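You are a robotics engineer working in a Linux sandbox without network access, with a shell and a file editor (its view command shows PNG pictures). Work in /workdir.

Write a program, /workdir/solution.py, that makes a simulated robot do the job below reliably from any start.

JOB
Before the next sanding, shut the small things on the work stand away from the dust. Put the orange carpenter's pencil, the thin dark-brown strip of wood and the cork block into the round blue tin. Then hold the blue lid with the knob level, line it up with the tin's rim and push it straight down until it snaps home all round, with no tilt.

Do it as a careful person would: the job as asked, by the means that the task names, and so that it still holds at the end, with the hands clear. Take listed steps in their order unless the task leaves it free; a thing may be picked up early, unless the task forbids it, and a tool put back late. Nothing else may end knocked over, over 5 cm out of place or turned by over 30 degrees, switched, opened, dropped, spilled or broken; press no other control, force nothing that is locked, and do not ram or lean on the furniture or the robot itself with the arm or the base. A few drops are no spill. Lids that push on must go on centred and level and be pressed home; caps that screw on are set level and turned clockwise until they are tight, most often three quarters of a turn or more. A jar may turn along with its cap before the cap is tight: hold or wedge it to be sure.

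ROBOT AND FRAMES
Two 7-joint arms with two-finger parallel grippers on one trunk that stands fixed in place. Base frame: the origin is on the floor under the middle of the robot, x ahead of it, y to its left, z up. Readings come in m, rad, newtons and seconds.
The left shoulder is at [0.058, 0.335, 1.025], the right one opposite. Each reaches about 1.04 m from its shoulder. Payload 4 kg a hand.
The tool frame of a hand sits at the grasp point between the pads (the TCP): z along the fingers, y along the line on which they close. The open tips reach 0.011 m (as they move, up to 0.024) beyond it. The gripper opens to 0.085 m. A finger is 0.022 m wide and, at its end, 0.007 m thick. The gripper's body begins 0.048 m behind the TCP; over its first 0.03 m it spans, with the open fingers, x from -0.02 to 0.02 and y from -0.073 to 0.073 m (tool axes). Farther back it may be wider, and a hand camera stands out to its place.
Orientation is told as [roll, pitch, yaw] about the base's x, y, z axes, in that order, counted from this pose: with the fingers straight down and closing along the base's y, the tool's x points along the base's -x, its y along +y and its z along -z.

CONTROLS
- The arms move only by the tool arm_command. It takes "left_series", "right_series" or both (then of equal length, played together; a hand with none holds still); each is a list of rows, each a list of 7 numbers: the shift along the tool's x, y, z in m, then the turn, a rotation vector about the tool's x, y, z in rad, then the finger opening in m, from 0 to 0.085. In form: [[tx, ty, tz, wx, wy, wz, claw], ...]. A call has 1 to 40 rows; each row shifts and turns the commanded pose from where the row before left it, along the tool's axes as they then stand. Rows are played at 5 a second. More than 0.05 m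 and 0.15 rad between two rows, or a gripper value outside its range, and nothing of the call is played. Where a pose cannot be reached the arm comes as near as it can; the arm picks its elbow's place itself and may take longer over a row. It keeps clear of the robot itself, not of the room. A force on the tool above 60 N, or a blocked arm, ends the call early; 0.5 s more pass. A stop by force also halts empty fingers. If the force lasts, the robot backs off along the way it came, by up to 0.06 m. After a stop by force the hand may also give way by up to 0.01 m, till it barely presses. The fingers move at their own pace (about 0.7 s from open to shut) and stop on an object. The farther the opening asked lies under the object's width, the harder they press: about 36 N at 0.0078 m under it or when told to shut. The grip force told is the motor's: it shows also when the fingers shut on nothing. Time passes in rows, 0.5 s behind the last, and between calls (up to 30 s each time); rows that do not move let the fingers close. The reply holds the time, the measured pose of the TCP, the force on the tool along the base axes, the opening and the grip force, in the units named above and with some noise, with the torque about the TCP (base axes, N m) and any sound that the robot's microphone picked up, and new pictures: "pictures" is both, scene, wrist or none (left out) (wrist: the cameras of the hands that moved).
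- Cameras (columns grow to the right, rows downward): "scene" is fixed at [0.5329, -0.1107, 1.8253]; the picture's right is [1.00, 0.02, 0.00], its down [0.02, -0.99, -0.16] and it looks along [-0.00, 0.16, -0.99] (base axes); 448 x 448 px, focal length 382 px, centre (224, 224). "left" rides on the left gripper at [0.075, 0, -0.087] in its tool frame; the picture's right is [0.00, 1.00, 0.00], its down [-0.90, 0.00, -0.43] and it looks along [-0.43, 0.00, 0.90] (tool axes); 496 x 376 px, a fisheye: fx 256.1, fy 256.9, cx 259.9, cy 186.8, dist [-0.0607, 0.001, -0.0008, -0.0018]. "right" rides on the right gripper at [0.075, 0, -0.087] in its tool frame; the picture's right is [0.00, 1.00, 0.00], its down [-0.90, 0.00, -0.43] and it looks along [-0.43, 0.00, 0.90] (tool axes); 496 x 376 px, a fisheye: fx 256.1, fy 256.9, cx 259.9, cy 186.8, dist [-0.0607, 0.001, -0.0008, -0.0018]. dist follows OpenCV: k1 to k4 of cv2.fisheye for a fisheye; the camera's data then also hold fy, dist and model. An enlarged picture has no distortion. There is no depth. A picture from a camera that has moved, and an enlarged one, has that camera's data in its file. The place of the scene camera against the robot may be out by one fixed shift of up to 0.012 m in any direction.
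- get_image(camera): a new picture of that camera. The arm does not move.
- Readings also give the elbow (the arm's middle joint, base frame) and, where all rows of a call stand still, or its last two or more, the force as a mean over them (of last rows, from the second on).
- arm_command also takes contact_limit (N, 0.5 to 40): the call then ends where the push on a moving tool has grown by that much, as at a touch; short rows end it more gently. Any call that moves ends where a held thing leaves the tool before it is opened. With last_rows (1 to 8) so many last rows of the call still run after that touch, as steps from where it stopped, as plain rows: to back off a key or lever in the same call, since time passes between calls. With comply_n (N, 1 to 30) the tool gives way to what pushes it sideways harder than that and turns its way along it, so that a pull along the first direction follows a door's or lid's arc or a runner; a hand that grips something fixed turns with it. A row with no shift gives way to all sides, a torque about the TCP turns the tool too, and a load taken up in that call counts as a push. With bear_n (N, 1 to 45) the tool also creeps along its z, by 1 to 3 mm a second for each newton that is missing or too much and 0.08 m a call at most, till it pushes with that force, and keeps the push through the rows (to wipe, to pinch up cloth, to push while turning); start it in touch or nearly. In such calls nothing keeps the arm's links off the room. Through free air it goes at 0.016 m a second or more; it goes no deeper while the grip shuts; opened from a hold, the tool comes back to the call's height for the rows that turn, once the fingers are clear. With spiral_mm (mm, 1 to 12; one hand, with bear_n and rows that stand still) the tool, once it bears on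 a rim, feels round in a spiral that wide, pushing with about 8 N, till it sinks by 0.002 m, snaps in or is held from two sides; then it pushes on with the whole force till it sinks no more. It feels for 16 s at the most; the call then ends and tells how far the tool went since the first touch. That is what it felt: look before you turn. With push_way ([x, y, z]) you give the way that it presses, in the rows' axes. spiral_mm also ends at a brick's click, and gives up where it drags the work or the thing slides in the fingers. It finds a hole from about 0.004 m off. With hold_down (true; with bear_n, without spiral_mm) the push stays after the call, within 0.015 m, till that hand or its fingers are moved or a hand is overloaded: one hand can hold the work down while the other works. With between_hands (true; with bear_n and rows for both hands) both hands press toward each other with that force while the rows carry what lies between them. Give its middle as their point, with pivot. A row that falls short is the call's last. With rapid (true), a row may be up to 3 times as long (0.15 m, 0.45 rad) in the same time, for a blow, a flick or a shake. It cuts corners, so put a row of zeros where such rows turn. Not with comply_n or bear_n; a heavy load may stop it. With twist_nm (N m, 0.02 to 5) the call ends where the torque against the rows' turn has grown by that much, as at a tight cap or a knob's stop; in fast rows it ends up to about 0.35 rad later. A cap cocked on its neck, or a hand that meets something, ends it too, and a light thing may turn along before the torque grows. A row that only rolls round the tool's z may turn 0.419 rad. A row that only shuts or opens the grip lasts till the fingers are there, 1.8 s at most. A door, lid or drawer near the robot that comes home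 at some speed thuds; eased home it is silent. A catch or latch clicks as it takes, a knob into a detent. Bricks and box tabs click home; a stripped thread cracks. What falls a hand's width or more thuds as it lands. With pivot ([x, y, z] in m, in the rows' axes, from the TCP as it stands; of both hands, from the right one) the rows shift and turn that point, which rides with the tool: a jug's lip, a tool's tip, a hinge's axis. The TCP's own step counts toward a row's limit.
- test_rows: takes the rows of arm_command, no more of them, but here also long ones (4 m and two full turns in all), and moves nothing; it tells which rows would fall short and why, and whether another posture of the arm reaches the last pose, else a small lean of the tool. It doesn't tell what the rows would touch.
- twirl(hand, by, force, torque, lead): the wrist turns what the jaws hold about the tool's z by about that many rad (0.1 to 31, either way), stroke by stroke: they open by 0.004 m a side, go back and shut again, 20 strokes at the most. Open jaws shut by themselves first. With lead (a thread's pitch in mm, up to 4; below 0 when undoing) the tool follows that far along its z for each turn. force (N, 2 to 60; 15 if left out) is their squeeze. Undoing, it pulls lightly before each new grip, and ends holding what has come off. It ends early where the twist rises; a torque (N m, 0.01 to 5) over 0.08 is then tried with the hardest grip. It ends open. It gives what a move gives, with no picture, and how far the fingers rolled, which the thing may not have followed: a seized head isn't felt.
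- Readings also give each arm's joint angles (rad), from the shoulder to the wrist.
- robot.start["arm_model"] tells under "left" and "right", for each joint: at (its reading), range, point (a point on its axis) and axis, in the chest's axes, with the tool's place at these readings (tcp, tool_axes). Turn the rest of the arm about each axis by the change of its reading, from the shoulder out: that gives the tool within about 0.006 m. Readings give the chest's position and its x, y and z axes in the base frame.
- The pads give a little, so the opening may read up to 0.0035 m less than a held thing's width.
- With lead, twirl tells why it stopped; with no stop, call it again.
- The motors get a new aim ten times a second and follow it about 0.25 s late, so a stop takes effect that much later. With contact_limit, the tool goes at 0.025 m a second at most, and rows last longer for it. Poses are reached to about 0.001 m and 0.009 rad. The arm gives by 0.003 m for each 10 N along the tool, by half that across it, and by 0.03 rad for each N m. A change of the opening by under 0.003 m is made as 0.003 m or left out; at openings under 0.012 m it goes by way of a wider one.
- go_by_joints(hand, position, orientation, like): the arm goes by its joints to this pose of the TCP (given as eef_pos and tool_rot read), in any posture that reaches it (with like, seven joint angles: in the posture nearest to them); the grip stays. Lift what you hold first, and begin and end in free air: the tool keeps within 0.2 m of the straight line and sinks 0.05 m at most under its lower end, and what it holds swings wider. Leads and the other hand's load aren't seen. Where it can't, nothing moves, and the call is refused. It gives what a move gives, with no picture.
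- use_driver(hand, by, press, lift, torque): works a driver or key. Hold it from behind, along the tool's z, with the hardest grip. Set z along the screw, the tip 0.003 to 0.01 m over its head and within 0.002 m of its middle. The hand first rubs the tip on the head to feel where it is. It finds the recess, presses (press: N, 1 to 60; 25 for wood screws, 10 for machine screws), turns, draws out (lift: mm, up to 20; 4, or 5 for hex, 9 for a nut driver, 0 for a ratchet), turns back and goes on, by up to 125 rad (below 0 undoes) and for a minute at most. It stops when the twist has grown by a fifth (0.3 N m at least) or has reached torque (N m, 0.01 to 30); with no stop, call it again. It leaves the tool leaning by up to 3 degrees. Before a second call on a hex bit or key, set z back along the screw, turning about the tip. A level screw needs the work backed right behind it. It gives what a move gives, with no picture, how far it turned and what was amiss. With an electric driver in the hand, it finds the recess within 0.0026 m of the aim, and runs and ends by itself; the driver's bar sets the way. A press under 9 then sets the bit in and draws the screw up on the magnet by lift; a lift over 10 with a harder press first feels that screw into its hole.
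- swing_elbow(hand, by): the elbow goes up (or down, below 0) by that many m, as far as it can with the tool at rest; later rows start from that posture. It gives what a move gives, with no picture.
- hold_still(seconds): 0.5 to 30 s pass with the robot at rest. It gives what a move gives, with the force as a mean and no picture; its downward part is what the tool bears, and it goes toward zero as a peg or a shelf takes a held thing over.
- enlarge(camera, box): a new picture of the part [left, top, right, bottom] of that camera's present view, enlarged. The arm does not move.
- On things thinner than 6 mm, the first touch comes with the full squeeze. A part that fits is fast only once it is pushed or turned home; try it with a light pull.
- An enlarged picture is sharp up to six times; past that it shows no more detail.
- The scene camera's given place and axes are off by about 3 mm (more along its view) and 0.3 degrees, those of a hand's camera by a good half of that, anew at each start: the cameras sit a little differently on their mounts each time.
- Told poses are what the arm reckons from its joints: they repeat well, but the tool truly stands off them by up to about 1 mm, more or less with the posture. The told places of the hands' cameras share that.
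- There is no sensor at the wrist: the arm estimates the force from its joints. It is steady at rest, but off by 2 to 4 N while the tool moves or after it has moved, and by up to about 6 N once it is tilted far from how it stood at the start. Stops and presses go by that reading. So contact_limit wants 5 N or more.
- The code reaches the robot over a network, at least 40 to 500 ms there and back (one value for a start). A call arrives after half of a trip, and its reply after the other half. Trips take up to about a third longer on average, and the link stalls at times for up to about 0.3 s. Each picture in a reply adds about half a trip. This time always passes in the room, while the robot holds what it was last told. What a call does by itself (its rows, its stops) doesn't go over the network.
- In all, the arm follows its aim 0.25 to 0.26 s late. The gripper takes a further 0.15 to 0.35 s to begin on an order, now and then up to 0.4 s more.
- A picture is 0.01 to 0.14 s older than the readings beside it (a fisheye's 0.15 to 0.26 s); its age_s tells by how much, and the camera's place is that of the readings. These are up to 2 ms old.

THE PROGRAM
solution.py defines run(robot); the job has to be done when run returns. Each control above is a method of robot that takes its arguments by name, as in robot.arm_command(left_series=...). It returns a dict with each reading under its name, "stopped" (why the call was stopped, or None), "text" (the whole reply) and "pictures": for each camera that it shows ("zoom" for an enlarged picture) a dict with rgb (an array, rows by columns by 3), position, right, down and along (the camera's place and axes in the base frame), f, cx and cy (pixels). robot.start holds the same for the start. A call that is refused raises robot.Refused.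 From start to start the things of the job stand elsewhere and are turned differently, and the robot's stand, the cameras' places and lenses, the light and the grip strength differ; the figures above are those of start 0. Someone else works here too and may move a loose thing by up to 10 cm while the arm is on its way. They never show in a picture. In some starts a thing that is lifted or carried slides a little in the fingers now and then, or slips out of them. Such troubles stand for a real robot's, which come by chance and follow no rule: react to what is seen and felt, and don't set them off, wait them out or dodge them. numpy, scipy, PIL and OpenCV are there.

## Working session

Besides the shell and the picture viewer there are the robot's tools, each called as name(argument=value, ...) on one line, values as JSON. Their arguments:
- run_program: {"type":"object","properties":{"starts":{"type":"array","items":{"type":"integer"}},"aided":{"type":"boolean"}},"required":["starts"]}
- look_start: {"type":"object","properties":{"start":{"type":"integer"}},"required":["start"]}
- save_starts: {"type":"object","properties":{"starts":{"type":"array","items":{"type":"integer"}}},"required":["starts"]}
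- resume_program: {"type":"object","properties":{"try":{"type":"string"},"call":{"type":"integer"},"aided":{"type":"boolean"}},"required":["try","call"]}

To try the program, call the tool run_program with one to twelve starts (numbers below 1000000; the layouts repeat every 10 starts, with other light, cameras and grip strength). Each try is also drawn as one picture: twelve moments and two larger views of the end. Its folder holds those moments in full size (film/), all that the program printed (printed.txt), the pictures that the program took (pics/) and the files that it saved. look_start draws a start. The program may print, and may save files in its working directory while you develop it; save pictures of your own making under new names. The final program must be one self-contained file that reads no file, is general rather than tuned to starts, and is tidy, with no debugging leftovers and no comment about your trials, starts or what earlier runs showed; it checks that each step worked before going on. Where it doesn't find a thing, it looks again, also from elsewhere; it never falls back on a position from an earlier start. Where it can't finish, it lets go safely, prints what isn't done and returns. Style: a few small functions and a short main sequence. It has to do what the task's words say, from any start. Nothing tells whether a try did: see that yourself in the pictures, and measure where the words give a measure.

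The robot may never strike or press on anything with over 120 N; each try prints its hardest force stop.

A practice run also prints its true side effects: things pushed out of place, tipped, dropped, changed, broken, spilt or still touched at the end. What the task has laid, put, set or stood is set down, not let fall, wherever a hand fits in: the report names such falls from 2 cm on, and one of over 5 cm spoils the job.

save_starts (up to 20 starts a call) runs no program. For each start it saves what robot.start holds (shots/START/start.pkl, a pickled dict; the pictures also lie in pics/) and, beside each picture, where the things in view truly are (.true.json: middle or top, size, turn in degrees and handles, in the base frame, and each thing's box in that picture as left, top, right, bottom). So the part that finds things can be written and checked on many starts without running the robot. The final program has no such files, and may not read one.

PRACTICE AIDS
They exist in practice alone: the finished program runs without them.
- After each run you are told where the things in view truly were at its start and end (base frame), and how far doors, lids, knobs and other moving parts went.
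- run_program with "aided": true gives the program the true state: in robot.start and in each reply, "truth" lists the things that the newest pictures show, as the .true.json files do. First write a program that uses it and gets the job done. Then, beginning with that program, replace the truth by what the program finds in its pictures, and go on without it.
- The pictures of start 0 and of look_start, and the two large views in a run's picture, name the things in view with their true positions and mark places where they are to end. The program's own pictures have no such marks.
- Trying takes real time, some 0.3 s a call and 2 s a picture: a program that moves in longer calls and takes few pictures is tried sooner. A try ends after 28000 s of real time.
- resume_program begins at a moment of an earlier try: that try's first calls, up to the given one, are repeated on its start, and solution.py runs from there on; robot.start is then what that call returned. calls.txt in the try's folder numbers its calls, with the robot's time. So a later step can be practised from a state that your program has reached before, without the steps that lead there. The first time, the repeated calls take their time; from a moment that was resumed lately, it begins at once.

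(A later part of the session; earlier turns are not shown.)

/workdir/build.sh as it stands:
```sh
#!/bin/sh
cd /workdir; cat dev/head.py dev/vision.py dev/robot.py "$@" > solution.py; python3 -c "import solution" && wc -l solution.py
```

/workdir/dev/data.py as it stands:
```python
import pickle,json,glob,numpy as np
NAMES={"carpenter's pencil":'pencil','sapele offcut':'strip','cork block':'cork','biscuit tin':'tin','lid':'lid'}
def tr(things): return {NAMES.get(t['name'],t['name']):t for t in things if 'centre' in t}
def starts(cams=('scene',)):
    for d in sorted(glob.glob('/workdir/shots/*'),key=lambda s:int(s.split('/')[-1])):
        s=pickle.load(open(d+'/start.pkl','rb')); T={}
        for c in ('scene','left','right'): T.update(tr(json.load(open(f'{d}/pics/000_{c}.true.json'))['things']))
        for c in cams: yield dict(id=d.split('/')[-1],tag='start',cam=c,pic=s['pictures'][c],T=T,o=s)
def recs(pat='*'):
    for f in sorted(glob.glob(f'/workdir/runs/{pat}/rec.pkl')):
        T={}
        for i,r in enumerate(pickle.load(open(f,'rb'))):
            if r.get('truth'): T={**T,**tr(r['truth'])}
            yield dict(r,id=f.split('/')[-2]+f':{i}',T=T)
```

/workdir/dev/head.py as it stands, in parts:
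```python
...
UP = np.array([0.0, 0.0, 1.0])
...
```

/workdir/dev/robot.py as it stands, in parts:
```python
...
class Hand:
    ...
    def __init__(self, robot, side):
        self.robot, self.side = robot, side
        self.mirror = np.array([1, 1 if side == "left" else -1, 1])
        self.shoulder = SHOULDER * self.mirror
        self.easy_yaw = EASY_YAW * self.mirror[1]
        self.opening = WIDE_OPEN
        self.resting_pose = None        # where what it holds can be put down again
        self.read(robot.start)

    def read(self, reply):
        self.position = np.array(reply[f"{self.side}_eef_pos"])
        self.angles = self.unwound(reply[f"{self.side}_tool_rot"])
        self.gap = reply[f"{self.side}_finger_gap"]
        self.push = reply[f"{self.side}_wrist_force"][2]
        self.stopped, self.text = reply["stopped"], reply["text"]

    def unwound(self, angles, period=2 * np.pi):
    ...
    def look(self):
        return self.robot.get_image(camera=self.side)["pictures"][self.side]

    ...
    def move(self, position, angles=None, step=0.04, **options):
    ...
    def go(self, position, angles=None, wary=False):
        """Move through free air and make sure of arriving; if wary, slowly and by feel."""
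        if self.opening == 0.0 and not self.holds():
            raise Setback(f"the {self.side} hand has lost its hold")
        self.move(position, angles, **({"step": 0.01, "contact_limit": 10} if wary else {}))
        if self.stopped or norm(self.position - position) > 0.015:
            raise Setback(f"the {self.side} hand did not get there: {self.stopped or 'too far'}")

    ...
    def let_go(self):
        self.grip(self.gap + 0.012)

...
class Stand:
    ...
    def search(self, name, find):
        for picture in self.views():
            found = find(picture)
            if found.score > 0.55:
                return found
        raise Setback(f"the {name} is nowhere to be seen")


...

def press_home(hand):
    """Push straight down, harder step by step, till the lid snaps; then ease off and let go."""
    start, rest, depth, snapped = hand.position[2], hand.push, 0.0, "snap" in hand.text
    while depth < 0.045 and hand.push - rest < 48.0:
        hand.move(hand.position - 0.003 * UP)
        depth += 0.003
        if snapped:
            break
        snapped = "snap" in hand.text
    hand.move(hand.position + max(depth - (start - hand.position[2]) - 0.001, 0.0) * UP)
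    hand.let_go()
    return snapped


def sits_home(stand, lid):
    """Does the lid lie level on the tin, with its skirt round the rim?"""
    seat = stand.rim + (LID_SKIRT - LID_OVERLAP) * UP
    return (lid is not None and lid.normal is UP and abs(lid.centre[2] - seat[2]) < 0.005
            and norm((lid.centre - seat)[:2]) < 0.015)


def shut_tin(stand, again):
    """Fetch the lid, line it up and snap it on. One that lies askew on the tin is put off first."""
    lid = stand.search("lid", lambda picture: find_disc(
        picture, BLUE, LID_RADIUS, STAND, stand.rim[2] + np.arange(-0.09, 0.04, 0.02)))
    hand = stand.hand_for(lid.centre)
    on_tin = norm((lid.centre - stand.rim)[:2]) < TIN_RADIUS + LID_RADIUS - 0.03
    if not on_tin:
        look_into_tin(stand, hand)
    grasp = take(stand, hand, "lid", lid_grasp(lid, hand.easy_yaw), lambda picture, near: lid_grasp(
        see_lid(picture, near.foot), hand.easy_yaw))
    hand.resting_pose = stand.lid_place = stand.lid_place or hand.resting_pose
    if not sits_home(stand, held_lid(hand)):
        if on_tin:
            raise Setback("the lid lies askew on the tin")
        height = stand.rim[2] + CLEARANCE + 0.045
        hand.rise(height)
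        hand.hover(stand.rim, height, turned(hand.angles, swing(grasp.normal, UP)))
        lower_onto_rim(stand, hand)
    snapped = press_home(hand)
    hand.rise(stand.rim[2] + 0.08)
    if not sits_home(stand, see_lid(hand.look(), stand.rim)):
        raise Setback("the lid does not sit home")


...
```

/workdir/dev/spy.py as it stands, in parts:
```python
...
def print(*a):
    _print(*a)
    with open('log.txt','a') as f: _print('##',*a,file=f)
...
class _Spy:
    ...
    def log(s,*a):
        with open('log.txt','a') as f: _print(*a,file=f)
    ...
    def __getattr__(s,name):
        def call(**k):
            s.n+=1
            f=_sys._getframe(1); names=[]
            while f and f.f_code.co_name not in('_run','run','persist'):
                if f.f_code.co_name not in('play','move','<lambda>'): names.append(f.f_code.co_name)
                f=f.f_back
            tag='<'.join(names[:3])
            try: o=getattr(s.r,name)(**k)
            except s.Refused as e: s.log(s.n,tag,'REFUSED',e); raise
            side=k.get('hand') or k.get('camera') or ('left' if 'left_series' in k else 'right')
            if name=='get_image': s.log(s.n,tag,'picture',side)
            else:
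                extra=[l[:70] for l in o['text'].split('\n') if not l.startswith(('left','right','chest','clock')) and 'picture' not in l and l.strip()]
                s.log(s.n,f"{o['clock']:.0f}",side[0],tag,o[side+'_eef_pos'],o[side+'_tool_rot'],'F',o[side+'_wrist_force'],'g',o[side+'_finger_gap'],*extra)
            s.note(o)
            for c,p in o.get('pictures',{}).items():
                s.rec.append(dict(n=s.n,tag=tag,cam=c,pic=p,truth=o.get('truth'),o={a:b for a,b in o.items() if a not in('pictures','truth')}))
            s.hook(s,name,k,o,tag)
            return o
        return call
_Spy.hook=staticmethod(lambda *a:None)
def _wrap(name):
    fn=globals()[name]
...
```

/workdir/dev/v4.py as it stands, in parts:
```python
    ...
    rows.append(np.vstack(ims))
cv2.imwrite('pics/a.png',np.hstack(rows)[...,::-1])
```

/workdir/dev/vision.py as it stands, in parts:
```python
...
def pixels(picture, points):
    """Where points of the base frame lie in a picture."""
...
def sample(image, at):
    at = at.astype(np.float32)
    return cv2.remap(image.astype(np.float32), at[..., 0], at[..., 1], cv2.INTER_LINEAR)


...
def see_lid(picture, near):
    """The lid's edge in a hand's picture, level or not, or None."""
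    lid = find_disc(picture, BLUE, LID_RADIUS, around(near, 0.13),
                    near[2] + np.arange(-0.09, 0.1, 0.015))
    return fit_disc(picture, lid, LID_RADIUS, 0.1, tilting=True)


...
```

```bash
cd /workdir && cat > moved.py <<'E'
import sys,glob,re,numpy as np
for d in sorted(sum((glob.glob('/workdir/runs/'+p) for p in sys.argv[1:]),[])):
    L=open(d+'/log.txt').read().split('\n'); last={}; prev=''; out=[]; hand=None
    for l in L:
        if l.startswith('        T '):
            n=l.split()[1]; c=np.array(eval(l[l.index('['):l.index(']')+1])); tilt=float(l.split()[-1])
            if n in last and np.linalg.norm(c-last[n])>0.006 and hand is not None and (np.linalg.norm((c-hand)[:2])>0.03 and not(n!='tin' and n!='lid' and c[2]<0.81 and 'tin' in last and np.linalg.norm((c-last['tin'])[:2])<0.05)): out.append(f'   {n} {last[n]} -> {c} after {prev[:50]}')
            if tilt%180 not in (0,1,179) and c[2]>0.87: out.append(f'   {n} tilt {tilt} after {prev[:40]}')
            last[n]=c
        elif l and l[0].isdigit():
            prev=l
            if '[' in l: hand=np.array(eval(l[l.index('['):l.index(']')+1]))
    print(d.split('/')[-1],*out,sep='\n')
E
python3 moved.py '010_*' '009_*'
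```

```text
009_start6
010_start0
   cork tilt 2.0 after 63 156 l go<hover<lay_in_tin [0.4378, 0.
   cork tilt 2.0 after 64 look<lay_in_tin<put_away picture left
   cork tilt 2.0 after 65 158 l go<hover<lay_in_tin [0.4356, 0.
   lid tilt 3.0 after 86 206 r rise<shut_tin [0.4461, -0.1521,
   lid tilt 3.0 after 87 210 r go<hover<shut_tin [0.4379, 0.09
010_start10
010_start11
   lid tilt 2.0 after 86 200 r rise<shut_tin [0.4514, -0.2512,
   lid tilt 2.0 after 87 202 r go<hover<shut_tin [0.4425, 0.00
   lid tilt 2.0 after 88 look<held_lid<line_up picture right
010_start12
010_start13
   pencil [ 0.662 -0.17   0.884] -> [0.491 0.004 0.862] after 21 44 r go<hover<lay_in_tin [0.4625, 0.0278, 0.907
010_start14
010_start15
010_start2
010_start8
010_start9
   cork tilt 2.0 after 62 144 l rise<lay_in_tin<put_away [0.651
   cork tilt 2.0 after 63 147 l go<hover<lay_in_tin [0.3891, 0.
   cork tilt 2.0 after 64 look<lay_in_tin<put_away picture left
   cork tilt 2.0 after 65 148 l go<hover<lay_in_tin [0.3898, 0.
```

```bash
cd /workdir && python3 - <<'E'
s=open('dev/robot.py').read()
def rep(a,b):
    global s
    assert s.count(a)==1,(a,s.count(a))
    s=s.replace(a,b)
rep('''        self.resting_pose = None ''','''        self.snapped = None             # whether the lid was last heard to snap on or to pop off
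        self.resting_pose = None ''')
rep('''        self.stopped, self.text = reply["stopped"], reply["text"]
''','''        self.stopped = reply["stopped"]
        heard = "".join(line for line in reply["text"].splitlines() if line.startswith("heard"))
        if "snap" in heard or "pop" in heard:
            self.snapped = heard.rfind("snap") > heard.rfind("pop")
''')
a=s.index('def press_home'); b=s.index('def sits_home')
s=s[:a]+'''def press_home(hand):
    """Push straight down, harder step by step, till the lid snaps; then ease off and let go."""
    start, rest, depth = hand.position[2], hand.push, 0.0
    while not hand.snapped and hand.push - rest < 48.0 and depth < 0.045:
        hand.move(hand.position - 0.002 * UP)
        depth += 0.002
    strain = depth - (start - hand.position[2])
    if strain > 0.002:
        hand.move(hand.position + (strain - 0.0015) * UP)
    hand.let_go()


'''+s[b:]
rep('''    snapped = press_home(hand)
''','''    press_home(hand)
''')
rep('''    if not sits_home(stand, see_lid(hand.look(), stand.rim)):
''','''    if hand.snapped is False or not sits_home(stand, see_lid(hand.look(), stand.rim)):
''')
open('dev/robot.py','w').write(s)
s=open('dev/spy.py').read()
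rep('''            try: o=getattr(s.r,name)(**k)''','''            try: o=s.pre(s,name,k,tag) or getattr(s.r,name)(**k)''')
rep('''_Spy.hook=staticmethod(lambda *a:None)''','''_Spy.hook=staticmethod(lambda *a:None)
_Spy.pre=staticmethod(lambda *a:None)''')
open('dev/spy.py','w').write(s)
E
cat > dev/drop.py <<'E'


# ---- test only: let each thing fall once somewhere along its carry
_DROP_RANGE=(0.3,0.95)
_DROP_WHICH={13:1,16:1,60:1,21:1}
_dropped={}
def _pre(s,name,k,tag):
    if name!='arm_command' or not tag.startswith(('go<hover<lay_in_tin','go<hover<shut_tin')): return
    key=list(k)[0]; side=key.split('_')[0]; rows=np.array(k[key])
    if norm(rows[:,:3].sum(0))<0.1: return
    gap=s.gap[side]*1000; kind=min((13,16,60,21),key=lambda w:abs(w-gap))
    if _dropped.get(kind,0)>=_DROP_WHICH.get(kind,0): return
    _dropped[kind]=_dropped.get(kind,0)+1
    rng=np.random.default_rng([kind,_dropped[kind],int(abs(s.start['left_eef_pos'][1])*1e4)]); f=rng.uniform(*_DROP_RANGE)
    fine=np.repeat(rows,2,axis=0); fine[:,:6]/=2
    n=int(round(f*len(fine))); part=fine[:n+3].copy(); part[max(n-2,0):,6]=min(0.085,gap/1000+0.03)
    s.r.arm_command(**{key:part.tolist()+[[0]*6+[part[-1,6]]]*3})
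    o=s.r.arm_command(**{key:[[0]*6+[0.0]]}); o['stopped']='INJECTED: the held thing left the tool'; o['text']+='\nINJECTED %d at %.2f left the tool'%(kind,f)
    return o
def _hook(s,name,k,o,tag):
    s.__dict__.setdefault('gap',{})
    for side in('left','right'):
        if side+'_finger_gap' in o: s.gap[side]=o[side+'_finger_gap']
_Spy.pre=staticmethod(_pre); _Spy.hook=staticmethod(_hook)
E
./build.sh dev/spy.py dev/drop.py
cat > summ.py <<'E'
import sys,glob,re
for d in sorted(sum((glob.glob('/workdir/runs/'+p) for p in sys.argv[1:]),[]),key=lambda s:(s.split('_')[0],int(s.split('start')[-1]))):
    try: L=open(d+'/log.txt').read().split('\n')
    except FileNotFoundError: continue
    last={}; out=[]; prev=None
    for i,l in enumerate(L):
        if l.startswith('        T '): last[l.split()[1]]=l.split(None,2)[2]
        if l.startswith('##') and 'Done:' not in l and 'left the tool' not in l:
            if l!=prev: out.append('      '+l[:110])
            else: out[-1]+=' +'
            prev=l
        elif 'left the tool' in l and l[0]!='#' or 'REFUSED' in l:
            prev=None; T=[]
            for m in L[i+1:i+7]:
                if m.startswith('        T '): T.append(m.strip()[2:])
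                elif m[:1].isdigit(): break
            out.append('   '+l.split()[0]+' '+('inj' if 'INJ' in l else 'SLIP '+l.split()[3])+' '+'; '.join(T))
    snd=' '.join(re.search(r'heard: ([a-z, ]+?)( stopped| INJ|$)',l).group(1) for l in L if 'heard:' in l)
    print(d.split('/')[-1],'lid',last.get('lid'),'tin',last.get('tin'),'|',snd); print(*out,sep='\n') if out else None
E
```

```text
739 solution.py
```

run_program(starts=[21,22,23,24,25,26], aided=true)

```text
start 21: the program ran to its end; ended at 515 s after 201 calls; force stops 0; side effects: stand pencil was dropped, not set down; case cork was dropped, not set down; carpenter's pencil was let fall 10 cm into its place; cork block was let fall 9 cm into its place; picture: runs/011_start21/film.png
truly, at the start (base frame, m): carpenter's pencil middle [0.662, -0.22, 0.759], turned -172.0 degrees; biscuit tin top [0.44, 0.0, 0.778], turned 180.0 degrees; sapele offcut middle [0.687, -0.398, 0.759], turned 95.0 degrees; cork block middle [0.7, 0.2, 0.771], turned 180.0 degrees; biscuit tin middle [0.44, 0.0, 0.816], turned 180.0 degrees; orbital sander switch middle [0.48, -0.47, 0.92], turned to 0.1 degrees (shut 0.0, open 50.0); orbital sander middle [0.464, -0.467, 0.841], turned -100.0 degrees; lid middle [0.45, -0.25, 0.791], turned 180.0 degrees; long MDF board middle [0.45, -0.24, 0.765], turned -79.0 degrees; 120 grit sanding disc middle [0.545, 0.225, 0.757], turned -160.0 degrees; worn sanding disc middle [0.68, -0.035, 0.757], turned -130.0 degrees
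truly, at the end (base frame, m): carpenter's pencil middle [0.605, -0.149, 0.77], turned -167.0 degrees; biscuit tin top [0.437, 0.002, 0.778], turned 180.0 degrees; sapele offcut middle [0.53, -0.092, 0.776], turned 30.0 degrees; cork block middle [0.468, 0.015, 0.808], turned 143.0 degrees; biscuit tin middle [0.437, 0.002, 0.816], turned 180.0 degrees; orbital sander switch middle [0.48, -0.47, 0.92], turned to -0.0 degrees (shut 0.0, open 50.0); orbital sander middle [0.464, -0.467, 0.841], turned -100.0 degrees; 120 grit sanding disc middle [0.475, -0.805, 0.757], turned -140.0 degrees; 180 grit sanding disc middle [0.6, -0.81, 0.757], turned 180.0 degrees; cordless work light switch middle [0.796, -0.66, 0.842], turned to -0.0 degrees (shut 0.0, open 50.0); work light's battery pack release key middle [0.774, -0.525, 0.802], turned to -0.0 degrees (shut 0.0, open 14.0); work light's battery pack middle [0.765, -0.467, 0.799], turned -171.0 degrees; cordless work light middle [0.786, -0.599, 0.796], turned -171.0 degrees; lid middle [0.45, -0.25, 0.791], turned 180.0 degrees
truly, parts that move: orbital sander switch turns from 0 (shut) to 50 (open) degrees: 0.1 at the start, 0 to 0.1 on the way, -0 at the end; cordless work light switch turns from 0 (shut) to 50 (open) degrees: -0 at the start, -0 to -0 on the way, -0 at the end; work light's battery pack release key turns from 0 (shut) to 14 (open) degrees: -0 at the start, -0 to -0 on the way, -0 at the end
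Setback: the right hand did not get there: INJECTED: the held thing left the tool
Setback: the fingers did not get hold of the pencil
Setback: the fingers did not get hold of the pencil
Setback: the fingers did not get hold of the pencil
Setback: the fingers did not get hold of the pencil
Setback: the fingers did not get hold of the pencil
Setback: the right hand did not get there: INJECTED: the held thing left the tool
Setback: the right hand did not get there: stopped in row 14 (right hand): the force on the tool changed by as much as was asked; the commanded pose now lies on the row's line, as far along as the tool got
Setback: the right hand did not get there: stopped in row 14 (right hand): the force on the tool changed by as much as was asked; the commanded pose now lies on the row's line, as far along as the tool got
Setback: the right hand did not get there: stopped in row 14 (right hand): the force on the tool changed by as much as was asked; the commanded pose now lies on the row's line, as far along as the tool got
Setback: the right hand did not get there: stopped in row 14 (right hand): the force on the tool changed by as much as was asked; the commanded pose now lies on the row's line, as far along as the tool got
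Setback: the right hand did not get there: stopped in row 14 (right hand): the force on the tool changed by as much as was asked; the commanded pose now lies on the row's line, as far along as the tool got
Setback: the left hand did not get there: INJECTED: the held thing left the tool
Not done: the pencil and the wood strip not in the tin, and the lid not on.

start 22: the program ran to its end; ended at 869 s after 319 calls; force stops 0; side effects: biscuit tin was pushed out of place; picture: runs/011_start22/film.png
truly, at the start (base frame, m): carpenter's pencil middle [0.662, -0.17, 0.759], turned -172.0 degrees; biscuit tin top [0.44, 0.05, 0.778], turned 180.0 degrees; sapele offcut middle [0.695, -0.276, 0.759], turned -117.0 degrees; cork block middle [0.7, 0.25, 0.771], turned 180.0 degrees; biscuit tin middle [0.44, 0.05, 0.816], turned 180.0 degrees; orbital sander switch middle [0.48, -0.42, 0.92], turned to 0.1 degrees (shut 0.0, open 50.0); lid middle [0.45, -0.2, 0.791], turned 180.0 degrees; orbital sander middle [0.464, -0.417, 0.841], turned -100.0 degrees; long MDF board middle [0.45, -0.19, 0.765], turned -79.0 degrees; 120 grit sanding disc middle [0.545, 0.275, 0.757], turned -160.0 degrees
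truly, at the end (base frame, m): carpenter's pencil middle [0.546, -0.069, 0.776], turned -160.0 degrees; biscuit tin top [0.527, 0.035, 0.775], turned 139.0 degrees; sapele offcut middle [0.537, -0.004, 0.778], turned -160.0 degrees; cork block middle [0.572, 0.116, 0.863], turned 151.0 degrees; biscuit tin middle [0.533, 0.036, 0.813], turned 139.0 degrees; orbital sander switch middle [0.48, -0.42, 0.92], turned to -0.0 degrees (shut 0.0, open 50.0); orbital sander middle [0.464, -0.417, 0.841], turned -101.0 degrees; 120 grit sanding disc middle [0.475, -0.755, 0.757], turned -140.0 degrees; 180 grit sanding disc middle [0.6, -0.76, 0.757], turned 180.0 degrees; cordless work light switch middle [0.796, -0.61, 0.842], turned to -0.0 degrees (shut 0.0, open 50.0); work light's battery pack release key middle [0.774, -0.475, 0.802], turned to -0.0 degrees (shut 0.0, open 14.0); cordless work light middle [0.786, -0.549, 0.796], turned -171.0 degrees; work light's battery pack middle [0.765, -0.417, 0.799], turned -171.0 degrees; 120 grit sanding disc middle [0.545, 0.275, 0.757], turned -160.0 degrees
truly, parts that move: orbital sander switch turns from 0 (shut) to 50 (open) degrees: 0.1 at the start, 0 to 0.1 on the way, -0 at the end; cordless work light switch turns from 0 (shut) to 50 (open) degrees: -0 at the start, -0 to -0 on the way, -0 at the end; work light's battery pack release key turns from 0 (shut) to 14 (open) degrees: -0 at the start, -0 to -0 on the way, -0 at the end
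Setback: the right hand did not get there: INJECTED: the held thing left the tool
Setback: the fingers did not get hold of the pencil
Setback: the fingers did not get hold of the pencil
Setback: the pencil is nowhere to be seen
Setback: the pencil is nowhere to be seen
Setback: the pencil is nowhere to be seen
Setback: the right hand did not get there: INJECTED: the held thing left the tool
Setback: the fingers did not get hold of the wood strip
Setback: the fingers did not get hold of the wood strip
Setback: the fingers did not get hold of the wood strip
Setback: the fingers did not get hold of the wood strip
Setback: the fingers did not get hold of the wood strip
Setback: the left hand did not get there: INJECTED: the held thing left the tool
Setback: the tin's rim cannot be made out
Setback: the tin's rim cannot be made out
Setback: the tin's rim cannot be made out
Setback: the tin's rim cannot be made out
Setback: the tin's rim cannot be made out
Not done: the pencil and the wood strip and the cork block not in the tin, and the lid not on.

start 23: the program ran to its end; ended at 743 s after 322 calls; force stops 0; side effects: stand pencil was dropped, not set down; case cork was dropped, not set down; carpenter's pencil was let fall 11 cm into its place; cork block was let fall 10 cm into its place; picture: runs/011_start23/film.png
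truly, at the start (base frame, m): carpenter's pencil middle [0.662, -0.17, 0.759], turned -172.0 degrees; biscuit tin top [0.44, 0.05, 0.778], turned 180.0 degrees; sapele offcut middle [0.672, -0.327, 0.759], turned 83.0 degrees; cork block middle [0.7, 0.25, 0.771], turned -180.0 degrees; biscuit tin middle [0.44, 0.05, 0.816], turned 180.0 degrees; orbital sander switch middle [0.481, -0.419, 0.92], turned to 0.1 degrees (shut 0.0, open 50.0); lid middle [0.45, -0.2, 0.791], turned 180.0 degrees; orbital sander middle [0.464, -0.417, 0.841], turned -100.0 degrees; 120 grit sanding disc middle [0.545, 0.275, 0.757], turned -160.0 degrees; long MDF board middle [0.45, -0.19, 0.765], turned -79.0 degrees; worn sanding disc middle [0.68, 0.015, 0.757], turned -130.0 degrees
truly, at the end (base frame, m): carpenter's pencil middle [0.597, -0.092, 0.773], turned -166.0 degrees; biscuit tin top [0.45, 0.044, 0.778], turned -173.0 degrees; sapele offcut middle [0.463, 0.032, 0.781], turned 50.0 degrees; cork block middle [0.546, 0.136, 0.78], turned 149.0 degrees; biscuit tin middle [0.45, 0.044, 0.816], turned -173.0 degrees; orbital sander switch middle [0.481, -0.419, 0.92], turned to -0.0 degrees (shut 0.0, open 50.0); orbital sander middle [0.464, -0.417, 0.841], turned -100.0 degrees; 120 grit sanding disc middle [0.475, -0.755, 0.757], turned -140.0 degrees; 180 grit sanding disc middle [0.6, -0.76, 0.757], turned -180.0 degrees; cordless work light switch middle [0.796, -0.61, 0.842], turned to -0.0 degrees (shut 0.0, open 50.0); work light's battery pack release key middle [0.775, -0.474, 0.802], turned to -0.0 degrees (shut 0.0, open 14.0); cordless work light middle [0.786, -0.549, 0.796], turned -171.0 degrees; work light's battery pack middle [0.765, -0.417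, 0.799], turned -171.0 degrees; 120 grit sanding disc middle [0.545, 0.275, 0.757], turned -160.0 degrees
truly, parts that move: orbital sander switch turns from 0 (shut) to 50 (open) degrees: 0.1 at the start, 0 to 0.1 on the way, -0 at the end; cordless work light switch turns from 0 (shut) to 50 (open) degrees: -0 at the start, -0 to -0 on the way, -0 at the end; work light's battery pack release key turns from 0 (shut) to 14 (open) degrees: -0 at the start, -0 to -0 on the way, -0 at the end
Setback: the right hand did not get there: INJECTED: the held thing left the tool
Setback: the pencil is nowhere to be seen
Setback: the pencil is nowhere to be seen
Setback: the pencil is nowhere to be seen
Setback: the pencil is nowhere to be seen
Setback: the pencil is nowhere to be seen
Setback: the right hand did not get there: INJECTED: the held thing left the tool
Setback: the wood strip is not seen in the tin
Setback: the wood strip is not seen in the tin
Setback: the wood strip is not seen in the tin
Setback: the wood strip is not seen in the tin
Setback: the wood strip is not seen in the tin
Setback: the left hand did not get there: INJECTED: the held thing left the tool
Setback: the left hand did not get there: stopped in row 12 (left hand): the force on the tool changed by as much as was asked; the commanded pose now lies on the row's line, as far along as the tool got
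Setback: the left hand did not get there: stopped in row 12 (left hand): the force on the tool changed by as much as was asked; the commanded pose now lies on the row's line, as far along as the tool got
Setback: the left hand did not get there: stopped in row 12 (left hand): the force on the tool changed by as much as was asked; the commanded pose now lies on the row's line, as far along as the tool got
Setback: the left hand did not get there: stopped in row 12 (left hand): the force on the tool changed by as much as was asked; the commanded pose now lies on the row's line, as far along as the tool got
Setback: the left hand did not get there: stopped in row 12 (left hand): the force on the tool changed by as much as was asked; the commanded pose now lies on the row's line, as far along as the tool got
Not done: the pencil and the wood strip and the cork block not in the tin, and the lid not on.

start 24: the program ran to its end; ended at 343 s after 177 calls; force stops 0; side effects: case cork was dropped, not set down; cork block was let fall 8 cm into its place; picture: runs/011_start24/film.png
truly, at the start (base frame, m): carpenter's pencil middle [0.662, -0.17, 0.759], turned -172.0 degrees; biscuit tin top [0.44, 0.05, 0.778], turned 180.0 degrees; sapele offcut middle [0.686, -0.278, 0.759], turned 92.0 degrees; cork block middle [0.701, 0.215, 0.771], turned 91.0 degrees; biscuit tin middle [0.44, 0.05, 0.816], turned 180.0 degrees; orbital sander switch middle [0.48, -0.42, 0.92], turned to 0.1 degrees (shut 0.0, open 50.0); lid middle [0.45, -0.2, 0.791], turned 180.0 degrees; orbital sander middle [0.464, -0.417, 0.841], turned -100.0 degrees; 120 grit sanding disc middle [0.545, 0.275, 0.757], turned -160.0 degrees; long MDF board middle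 [0.45, -0.19, 0.765], turned -79.0 degrees
truly, at the end (base frame, m): cork block middle [0.471, 0.064, 0.801], turned 123.0 degrees; biscuit tin middle [0.441, 0.051, 0.816], turned 180.0 degrees; orbital sander switch middle [0.48, -0.42, 0.92], turned to -0.0 degrees (shut 0.0, open 50.0); orbital sander middle [0.464, -0.417, 0.841], turned -101.0 degrees; 120 grit sanding disc middle [0.475, -0.755, 0.757], turned -140.0 degrees; 180 grit sanding disc middle [0.6, -0.76, 0.757], turned 180.0 degrees; cordless work light switch middle [0.796, -0.61, 0.842], turned to -0.0 degrees (shut 0.0, open 50.0); work light's battery pack release key middle [0.774, -0.475, 0.802], turned to -0.0 degrees (shut 0.0, open 14.0); cordless work light middle [0.786, -0.549, 0.796], turned -171.0 degrees; work light's battery pack middle [0.765, -0.417, 0.799], turned -171.0 degrees; 120 grit sanding disc middle [0.545, 0.275, 0.757], turned -160.0 degrees
truly, parts that move: orbital sander switch turns from 0 (shut) to 50 (open) degrees: 0.1 at the start, 0 to 0.1 on the way, -0 at the end; cordless work light switch turns from 0 (shut) to 50 (open) degrees: -0 at the start, -0 to -0 on the way, -0 at the end; work light's battery pack release key turns from 0 (shut) to 14 (open) degrees: -0 at the start, -0 to -0 on the way, -0 at the end
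Setback: the right hand did not get there: INJECTED: the held thing left the tool
Setback: the right hand did not get there: INJECTED: the held thing left the tool
Setback: the right hand did not get there: stopped in row 7 (right hand): the held thing left the tool; the commanded pose is now the measured one
Setback: the left hand did not get there: INJECTED: the held thing left the tool
Setback: the right hand did not get there: INJECTED: the held thing left the tool
Setback: the lid lies askew on the tin
Done: the things are in the tin and its lid is snapped on.

start 25: the program ran to its end; ended at 466 s after 243 calls; force stops 0; side effects: none; picture: runs/011_start25/film.png
truly, at the start (base frame, m): carpenter's pencil middle [0.612, -0.12, 0.759], turned -172.0 degrees; biscuit tin top [0.39, 0.1, 0.778], turned 180.0 degrees; sapele offcut middle [0.641, -0.215, 0.759], turned 114.0 degrees; cork block middle [0.65, 0.3, 0.771], turned 180.0 degrees; biscuit tin middle [0.39, 0.1, 0.816], turned 180.0 degrees; orbital sander switch middle [0.43, -0.37, 0.92], turned to 0.1 degrees (shut 0.0, open 50.0); lid middle [0.4, -0.15, 0.791], turned 180.0 degrees; orbital sander middle [0.414, -0.367, 0.841], turned -100.0 degrees; long MDF board middle [0.4, -0.14, 0.765], turned -79.0 degrees
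truly, at the end (base frame, m): carpenter's pencil middle [0.384, 0.115, 0.781], turned -138.0 degrees; biscuit tin top [0.39, 0.101, 0.778], turned -180.0 degrees; sapele offcut middle [0.401, 0.089, 0.781], turned 43.0 degrees; cork block middle [0.385, 0.104, 0.8], turned 132.0 degrees; biscuit tin middle [0.39, 0.101, 0.816], turned -180.0 degrees; orbital sander switch middle [0.43, -0.371, 0.92], turned to -0.0 degrees (shut 0.0, open 50.0); 120 grit sanding disc middle [0.425, -0.705, 0.757], turned -140.0 degrees; orbital sander middle [0.414, -0.367, 0.841], turned -102.0 degrees; 180 grit sanding disc middle [0.55, -0.71, 0.757], turned 180.0 degrees; cordless work light switch middle [0.746, -0.56, 0.842], turned to -0.0 degrees (shut 0.0, open 50.0); cordless work light middle [0.736, -0.499, 0.796], turned -171.0 degrees; 120 grit sanding disc middle [0.498, 0.334, 0.757], turned -159.0 degrees; work light's battery pack release key middle [0.724, -0.425, 0.802], turned to -0.0 degrees (shut 0.0, open 14.0); work light's battery pack middle [0.715, -0.367, 0.799], turned -171.0 degrees
truly, parts that move: orbital sander switch turns from 0 (shut) to 50 (open) degrees: 0.1 at the start, 0 to 0.1 on the way, -0 at the end; cordless work light switch turns from 0 (shut) to 50 (open) degrees: -0 at the start, -0 to -0 on the way, -0 at the end; work light's battery pack release key turns from 0 (shut) to 14 (open) degrees: -0 at the start, -0 to -0 on the way, -0 at the end
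Setback: the right hand did not get there: INJECTED: the held thing left the tool
Setback: the right hand did not get there: INJECTED: the held thing left the tool
Setback: the left hand did not get there: INJECTED: the held thing left the tool
Setback: the right hand did not get there: INJECTED: the held thing left the tool
Setback: the lid lies askew on the tin
Setback: the lid does not come into line with the rim
Setback: the lid does not sit home
Done: the things are in the tin and its lid is snapped on.

start 26: the program ran to its end; ended at 756 s after 292 calls; force stops 0; side effects: stand pencil was dropped, not set down; carpenter's pencil was let fall 11 cm into its place; picture: runs/011_start26/film.png
truly, at the start (base frame, m): carpenter's pencil middle [0.662, -0.12, 0.759], turned -172.0 degrees; biscuit tin top [0.44, 0.1, 0.778], turned 180.0 degrees; sapele offcut middle [0.675, -0.22, 0.759], turned -176.0 degrees; cork block middle [0.706, 0.263, 0.771], turned -89.0 degrees; biscuit tin middle [0.44, 0.1, 0.816], turned 180.0 degrees; orbital sander switch middle [0.48, -0.37, 0.92], turned to 0.1 degrees (shut 0.0, open 50.0); lid middle [0.45, -0.15, 0.791], turned 180.0 degrees; orbital sander middle [0.464, -0.367, 0.841], turned -100.0 degrees; long MDF board middle [0.45, -0.14, 0.765], turned -79.0 degrees
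truly, at the end (base frame, m): carpenter's pencil middle [0.53, 0.009, 0.777], turned -152.0 degrees; biscuit tin top [0.437, 0.102, 0.778], turned 180.0 degrees; sapele offcut middle [0.447, 0.089, 0.781], turned -137.0 degrees; cork block middle [0.432, 0.107, 0.798], turned -47.0 degrees; biscuit tin middle [0.437, 0.102, 0.816], turned 180.0 degrees; orbital sander switch middle [0.48, -0.37, 0.92], turned to -0.0 degrees (shut 0.0, open 50.0); 120 grit sanding disc middle [0.475, -0.705, 0.757], turned -140.0 degrees; orbital sander middle [0.464, -0.367, 0.841], turned -100.0 degrees; 180 grit sanding disc middle [0.6, -0.71, 0.757], turned 180.0 degrees; cordless work light switch middle [0.796, -0.56, 0.842], turned to -0.0 degrees (shut 0.0, open 50.0); 120 grit sanding disc middle [0.545, 0.325, 0.757], turned -160.0 degrees; cordless work light middle [0.786, -0.499, 0.796], turned -171.0 degrees; work light's battery pack release key middle [0.774, -0.425, 0.802], turned to -0.0 degrees (shut 0.0, open 14.0)
truly, parts that move: orbital sander switch turns from 0 (shut) to 50 (open) degrees: 0.1 at the start, 0 to 0.1 on the way, -0 at the end; cordless work light switch turns from 0 (shut) to 50 (open) degrees: -0 at the start, -0 to -0 on the way, -0 at the end; work light's battery pack release key turns from 0 (shut) to 14 (open) degrees: -0 at the start, -0 to -0 on the way, -0 at the end
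Setback: the right hand did not get there: INJECTED: the held thing left the tool
Setback: the right hand did not get there: stopped in row 12 (right hand): the force on the tool changed by as much as was asked; the commanded pose now lies on the row's line, as far along as the tool got
Setback: the right hand did not get there: stopped in row 14 (right hand): the force on the tool changed by as much as was asked; the commanded pose now lies on the row's line, as far along as the tool got
Setback: the right hand did not get there: stopped in row 14 (right hand): the force on the tool changed by as much as was asked; the commanded pose now lies on the row's line, as far along as the tool got
Setback: the right hand did not get there: stopped in row 14 (right hand): the force on the tool changed by as much as was asked; the commanded pose now lies on the row's line, as far along as the tool got
Setback: the right hand did not get there: stopped in row 14 (right hand): the force on the tool changed by as much as was asked; the commanded pose now lies on the row's line, as far along as the tool got
Setback: the right hand did not get there: INJECTED: the held thing left the tool
Setback: the wood strip is not seen in the tin
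Setback: the wood strip is not seen in the tin
Setback: the wood strip is not seen in the tin
Setback: the wood strip is not seen in the tin
Setback: the wood strip is not seen in the tin
Setback: the left hand did not get there: INJECTED: the held thing left the tool
Not done: the pencil and the wood strip not in the tin, and the lid not on.
```

```bash
cd /workdir; python3 summ.py '011_*' | cut -c1-170
```

```text
011_start21 lid [0.45, -0.25, 0.791] 180.0 0 tin [0.437, 0.002, 0.816] 180.0 0 | 
   21 inj pencil [0.605, -0.149, 0.77] -167.0 173
      ## Setback: the fingers did not get hold of the pencil + + + +
   121 inj strip [0.529, -0.092, 0.776] 30.0 13
      ## Setback: the right hand did not get there: stopped in row 14 (right hand): the force on the tool changed by + + + +
   191 inj cork [0.468, 0.015, 0.808] 143.0 90
      ## Not done: the pencil and the wood strip not in the tin, and the lid not on.
011_start22 lid [0.45, -0.2, 0.791] 180.0 0 tin [0.533, 0.036, 0.813] 139.0 10 | 
   19 inj pencil [0.516, -0.03, 0.777] -144.0 0
      ## Setback: the fingers did not get hold of the pencil +
      ## Setback: the pencil is nowhere to be seen + +
   121 inj pencil [0.528, -0.044, 0.777] -144.0 13; strip [0.501, 0.014, 0.781] -135.0 0
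      ## Setback: the fingers did not get hold of the wood strip + + + +
   223 inj cork [0.572, 0.116, 0.863] 151.0 10
      ## Setback: the tin's rim cannot be made out + + + +
      ## Not done: the pencil and the wood strip and the cork block not in the tin, and the lid not on.
011_start23 lid [0.45, -0.2, 0.791] 180.0 0 tin [0.45, 0.044, 0.816] -173.0 0 | 
   21 inj pencil [0.597, -0.092, 0.773] -166.0 90
      ## Setback: the pencil is nowhere to be seen + + + +
   121 inj strip [0.567, -0.123, 0.787] 75.0 173
      ## Setback: the wood strip is not seen in the tin + + + +
   261 inj cork [0.546, 0.136, 0.78] 149.0 9
      ## Setback: the left hand did not get there: stopped in row 12 (left hand): the force on the tool changed by a + + + +
      ## Not done: the pencil and the wood strip and the cork block not in the tin, and the lid not on.
011_start24 lid [0.441, 0.051, 0.862] 178.0 0 tin [0.441, 0.051, 0.816] 180.0 0 | thud snap
   21 inj pencil [0.483, 0.004, 0.862] -147.0 0
   64 inj 
   83 SLIP go<hover<lay_in_tin strip [0.427, 0.074, 0.788] 101.0 6
   102 inj pencil [0.427, 0.063, 0.781] -137.0 0; strip [0.424, 0.073, 0.788] 99.0 0; cork [0.47, 0.063, 0.801] 123.0 8
   124 inj lid [0.439, 0.033, 0.872] 179.0 8
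      ## Setback: the lid lies askew on the tin
011_start25 lid [0.39, 0.101, 0.862] 180.0 0 tin [0.39, 0.101, 0.816] -180.0 0 | snap pop snap
   21 inj pencil [0.535, -0.055, 0.777] -167.0 165
   64 inj strip [0.525, -0.067, 0.759] 77.0 0
   104 inj cork [0.489, 0.238, 0.772] 116.0 179
   147 inj tin [0.39, 0.1, 0.816] -180.0 0; lid [0.402, -0.061, 0.835] 180.0 27
      ## Setback: the lid lies askew on the tin
      ## Setback: the lid does not come into line with the rim
      ## Setback: the lid does not sit home
011_start26 lid [0.45, -0.15, 0.791] 180.0 0 tin [0.437, 0.102, 0.816] 180.0 0 | 
   21 inj pencil [0.529, 0.008, 0.777] -152.0 12
      ## Setback: the right hand did not get there: stopped in row 12 (right hand): the force on the tool changed by
      ## Setback: the right hand did not get there: stopped in row 14 (right hand): the force on the tool changed by + + +
   91 inj strip [0.44, 0.076, 0.781] -139.0 180
      ## Setback: the wood strip is not seen in the tin + + + +
   261 inj 
      ## Not done: the pencil and the wood strip not in the tin, and the lid not on.
```

```bash
cd /workdir && cat > dev/v5.py <<'E'
import sys,re; sys.path.insert(0,'dev')
from data import *
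exec(open('dev/head.py').read()+open('dev/vision.py').read())
tiles=[]
for d in sorted(glob.glob('runs/'+sys.argv[1])):
    drops=[int(l.split()[0]) for l in open(d+'/log.txt') if 'left the tool' in l and l[0]!='#']
    R=list(recs(d.split('/')[-1]))
    for n in drops:
        r=next((r for r in R if r['n']>n and r['cam']=='scene'),None)
        if r is None: continue
        c=R[0]['T'].get('tin',r['T'].get('tin'))['centre']
        xs=np.arange(c[0]-.17,c[0]+.28,0.002); ys=np.arange(c[1]+.22,c[1]-.28,-0.002)
        v=sample(r['pic']['rgb'],pixels(r['pic'],np.stack(np.meshgrid(xs,ys,[0.79]),-1)[:,:,0])).astype(np.uint8)[:250,:225].copy()
        cv2.putText(v,f"{d.split('start')[-1]}:{n}",(2,14),0,0.5,(255,255,0),1); tiles.append(v)
while len(tiles)%7: tiles.append(tiles[0]*0)
cv2.imwrite('pics/a.png',np.vstack([np.hstack(tiles[i:i+7]) for i in range(0,len(tiles),7)])[...,::-1])
E
python3 dev/v5.py '011_*'
```

```text
(no output)
```

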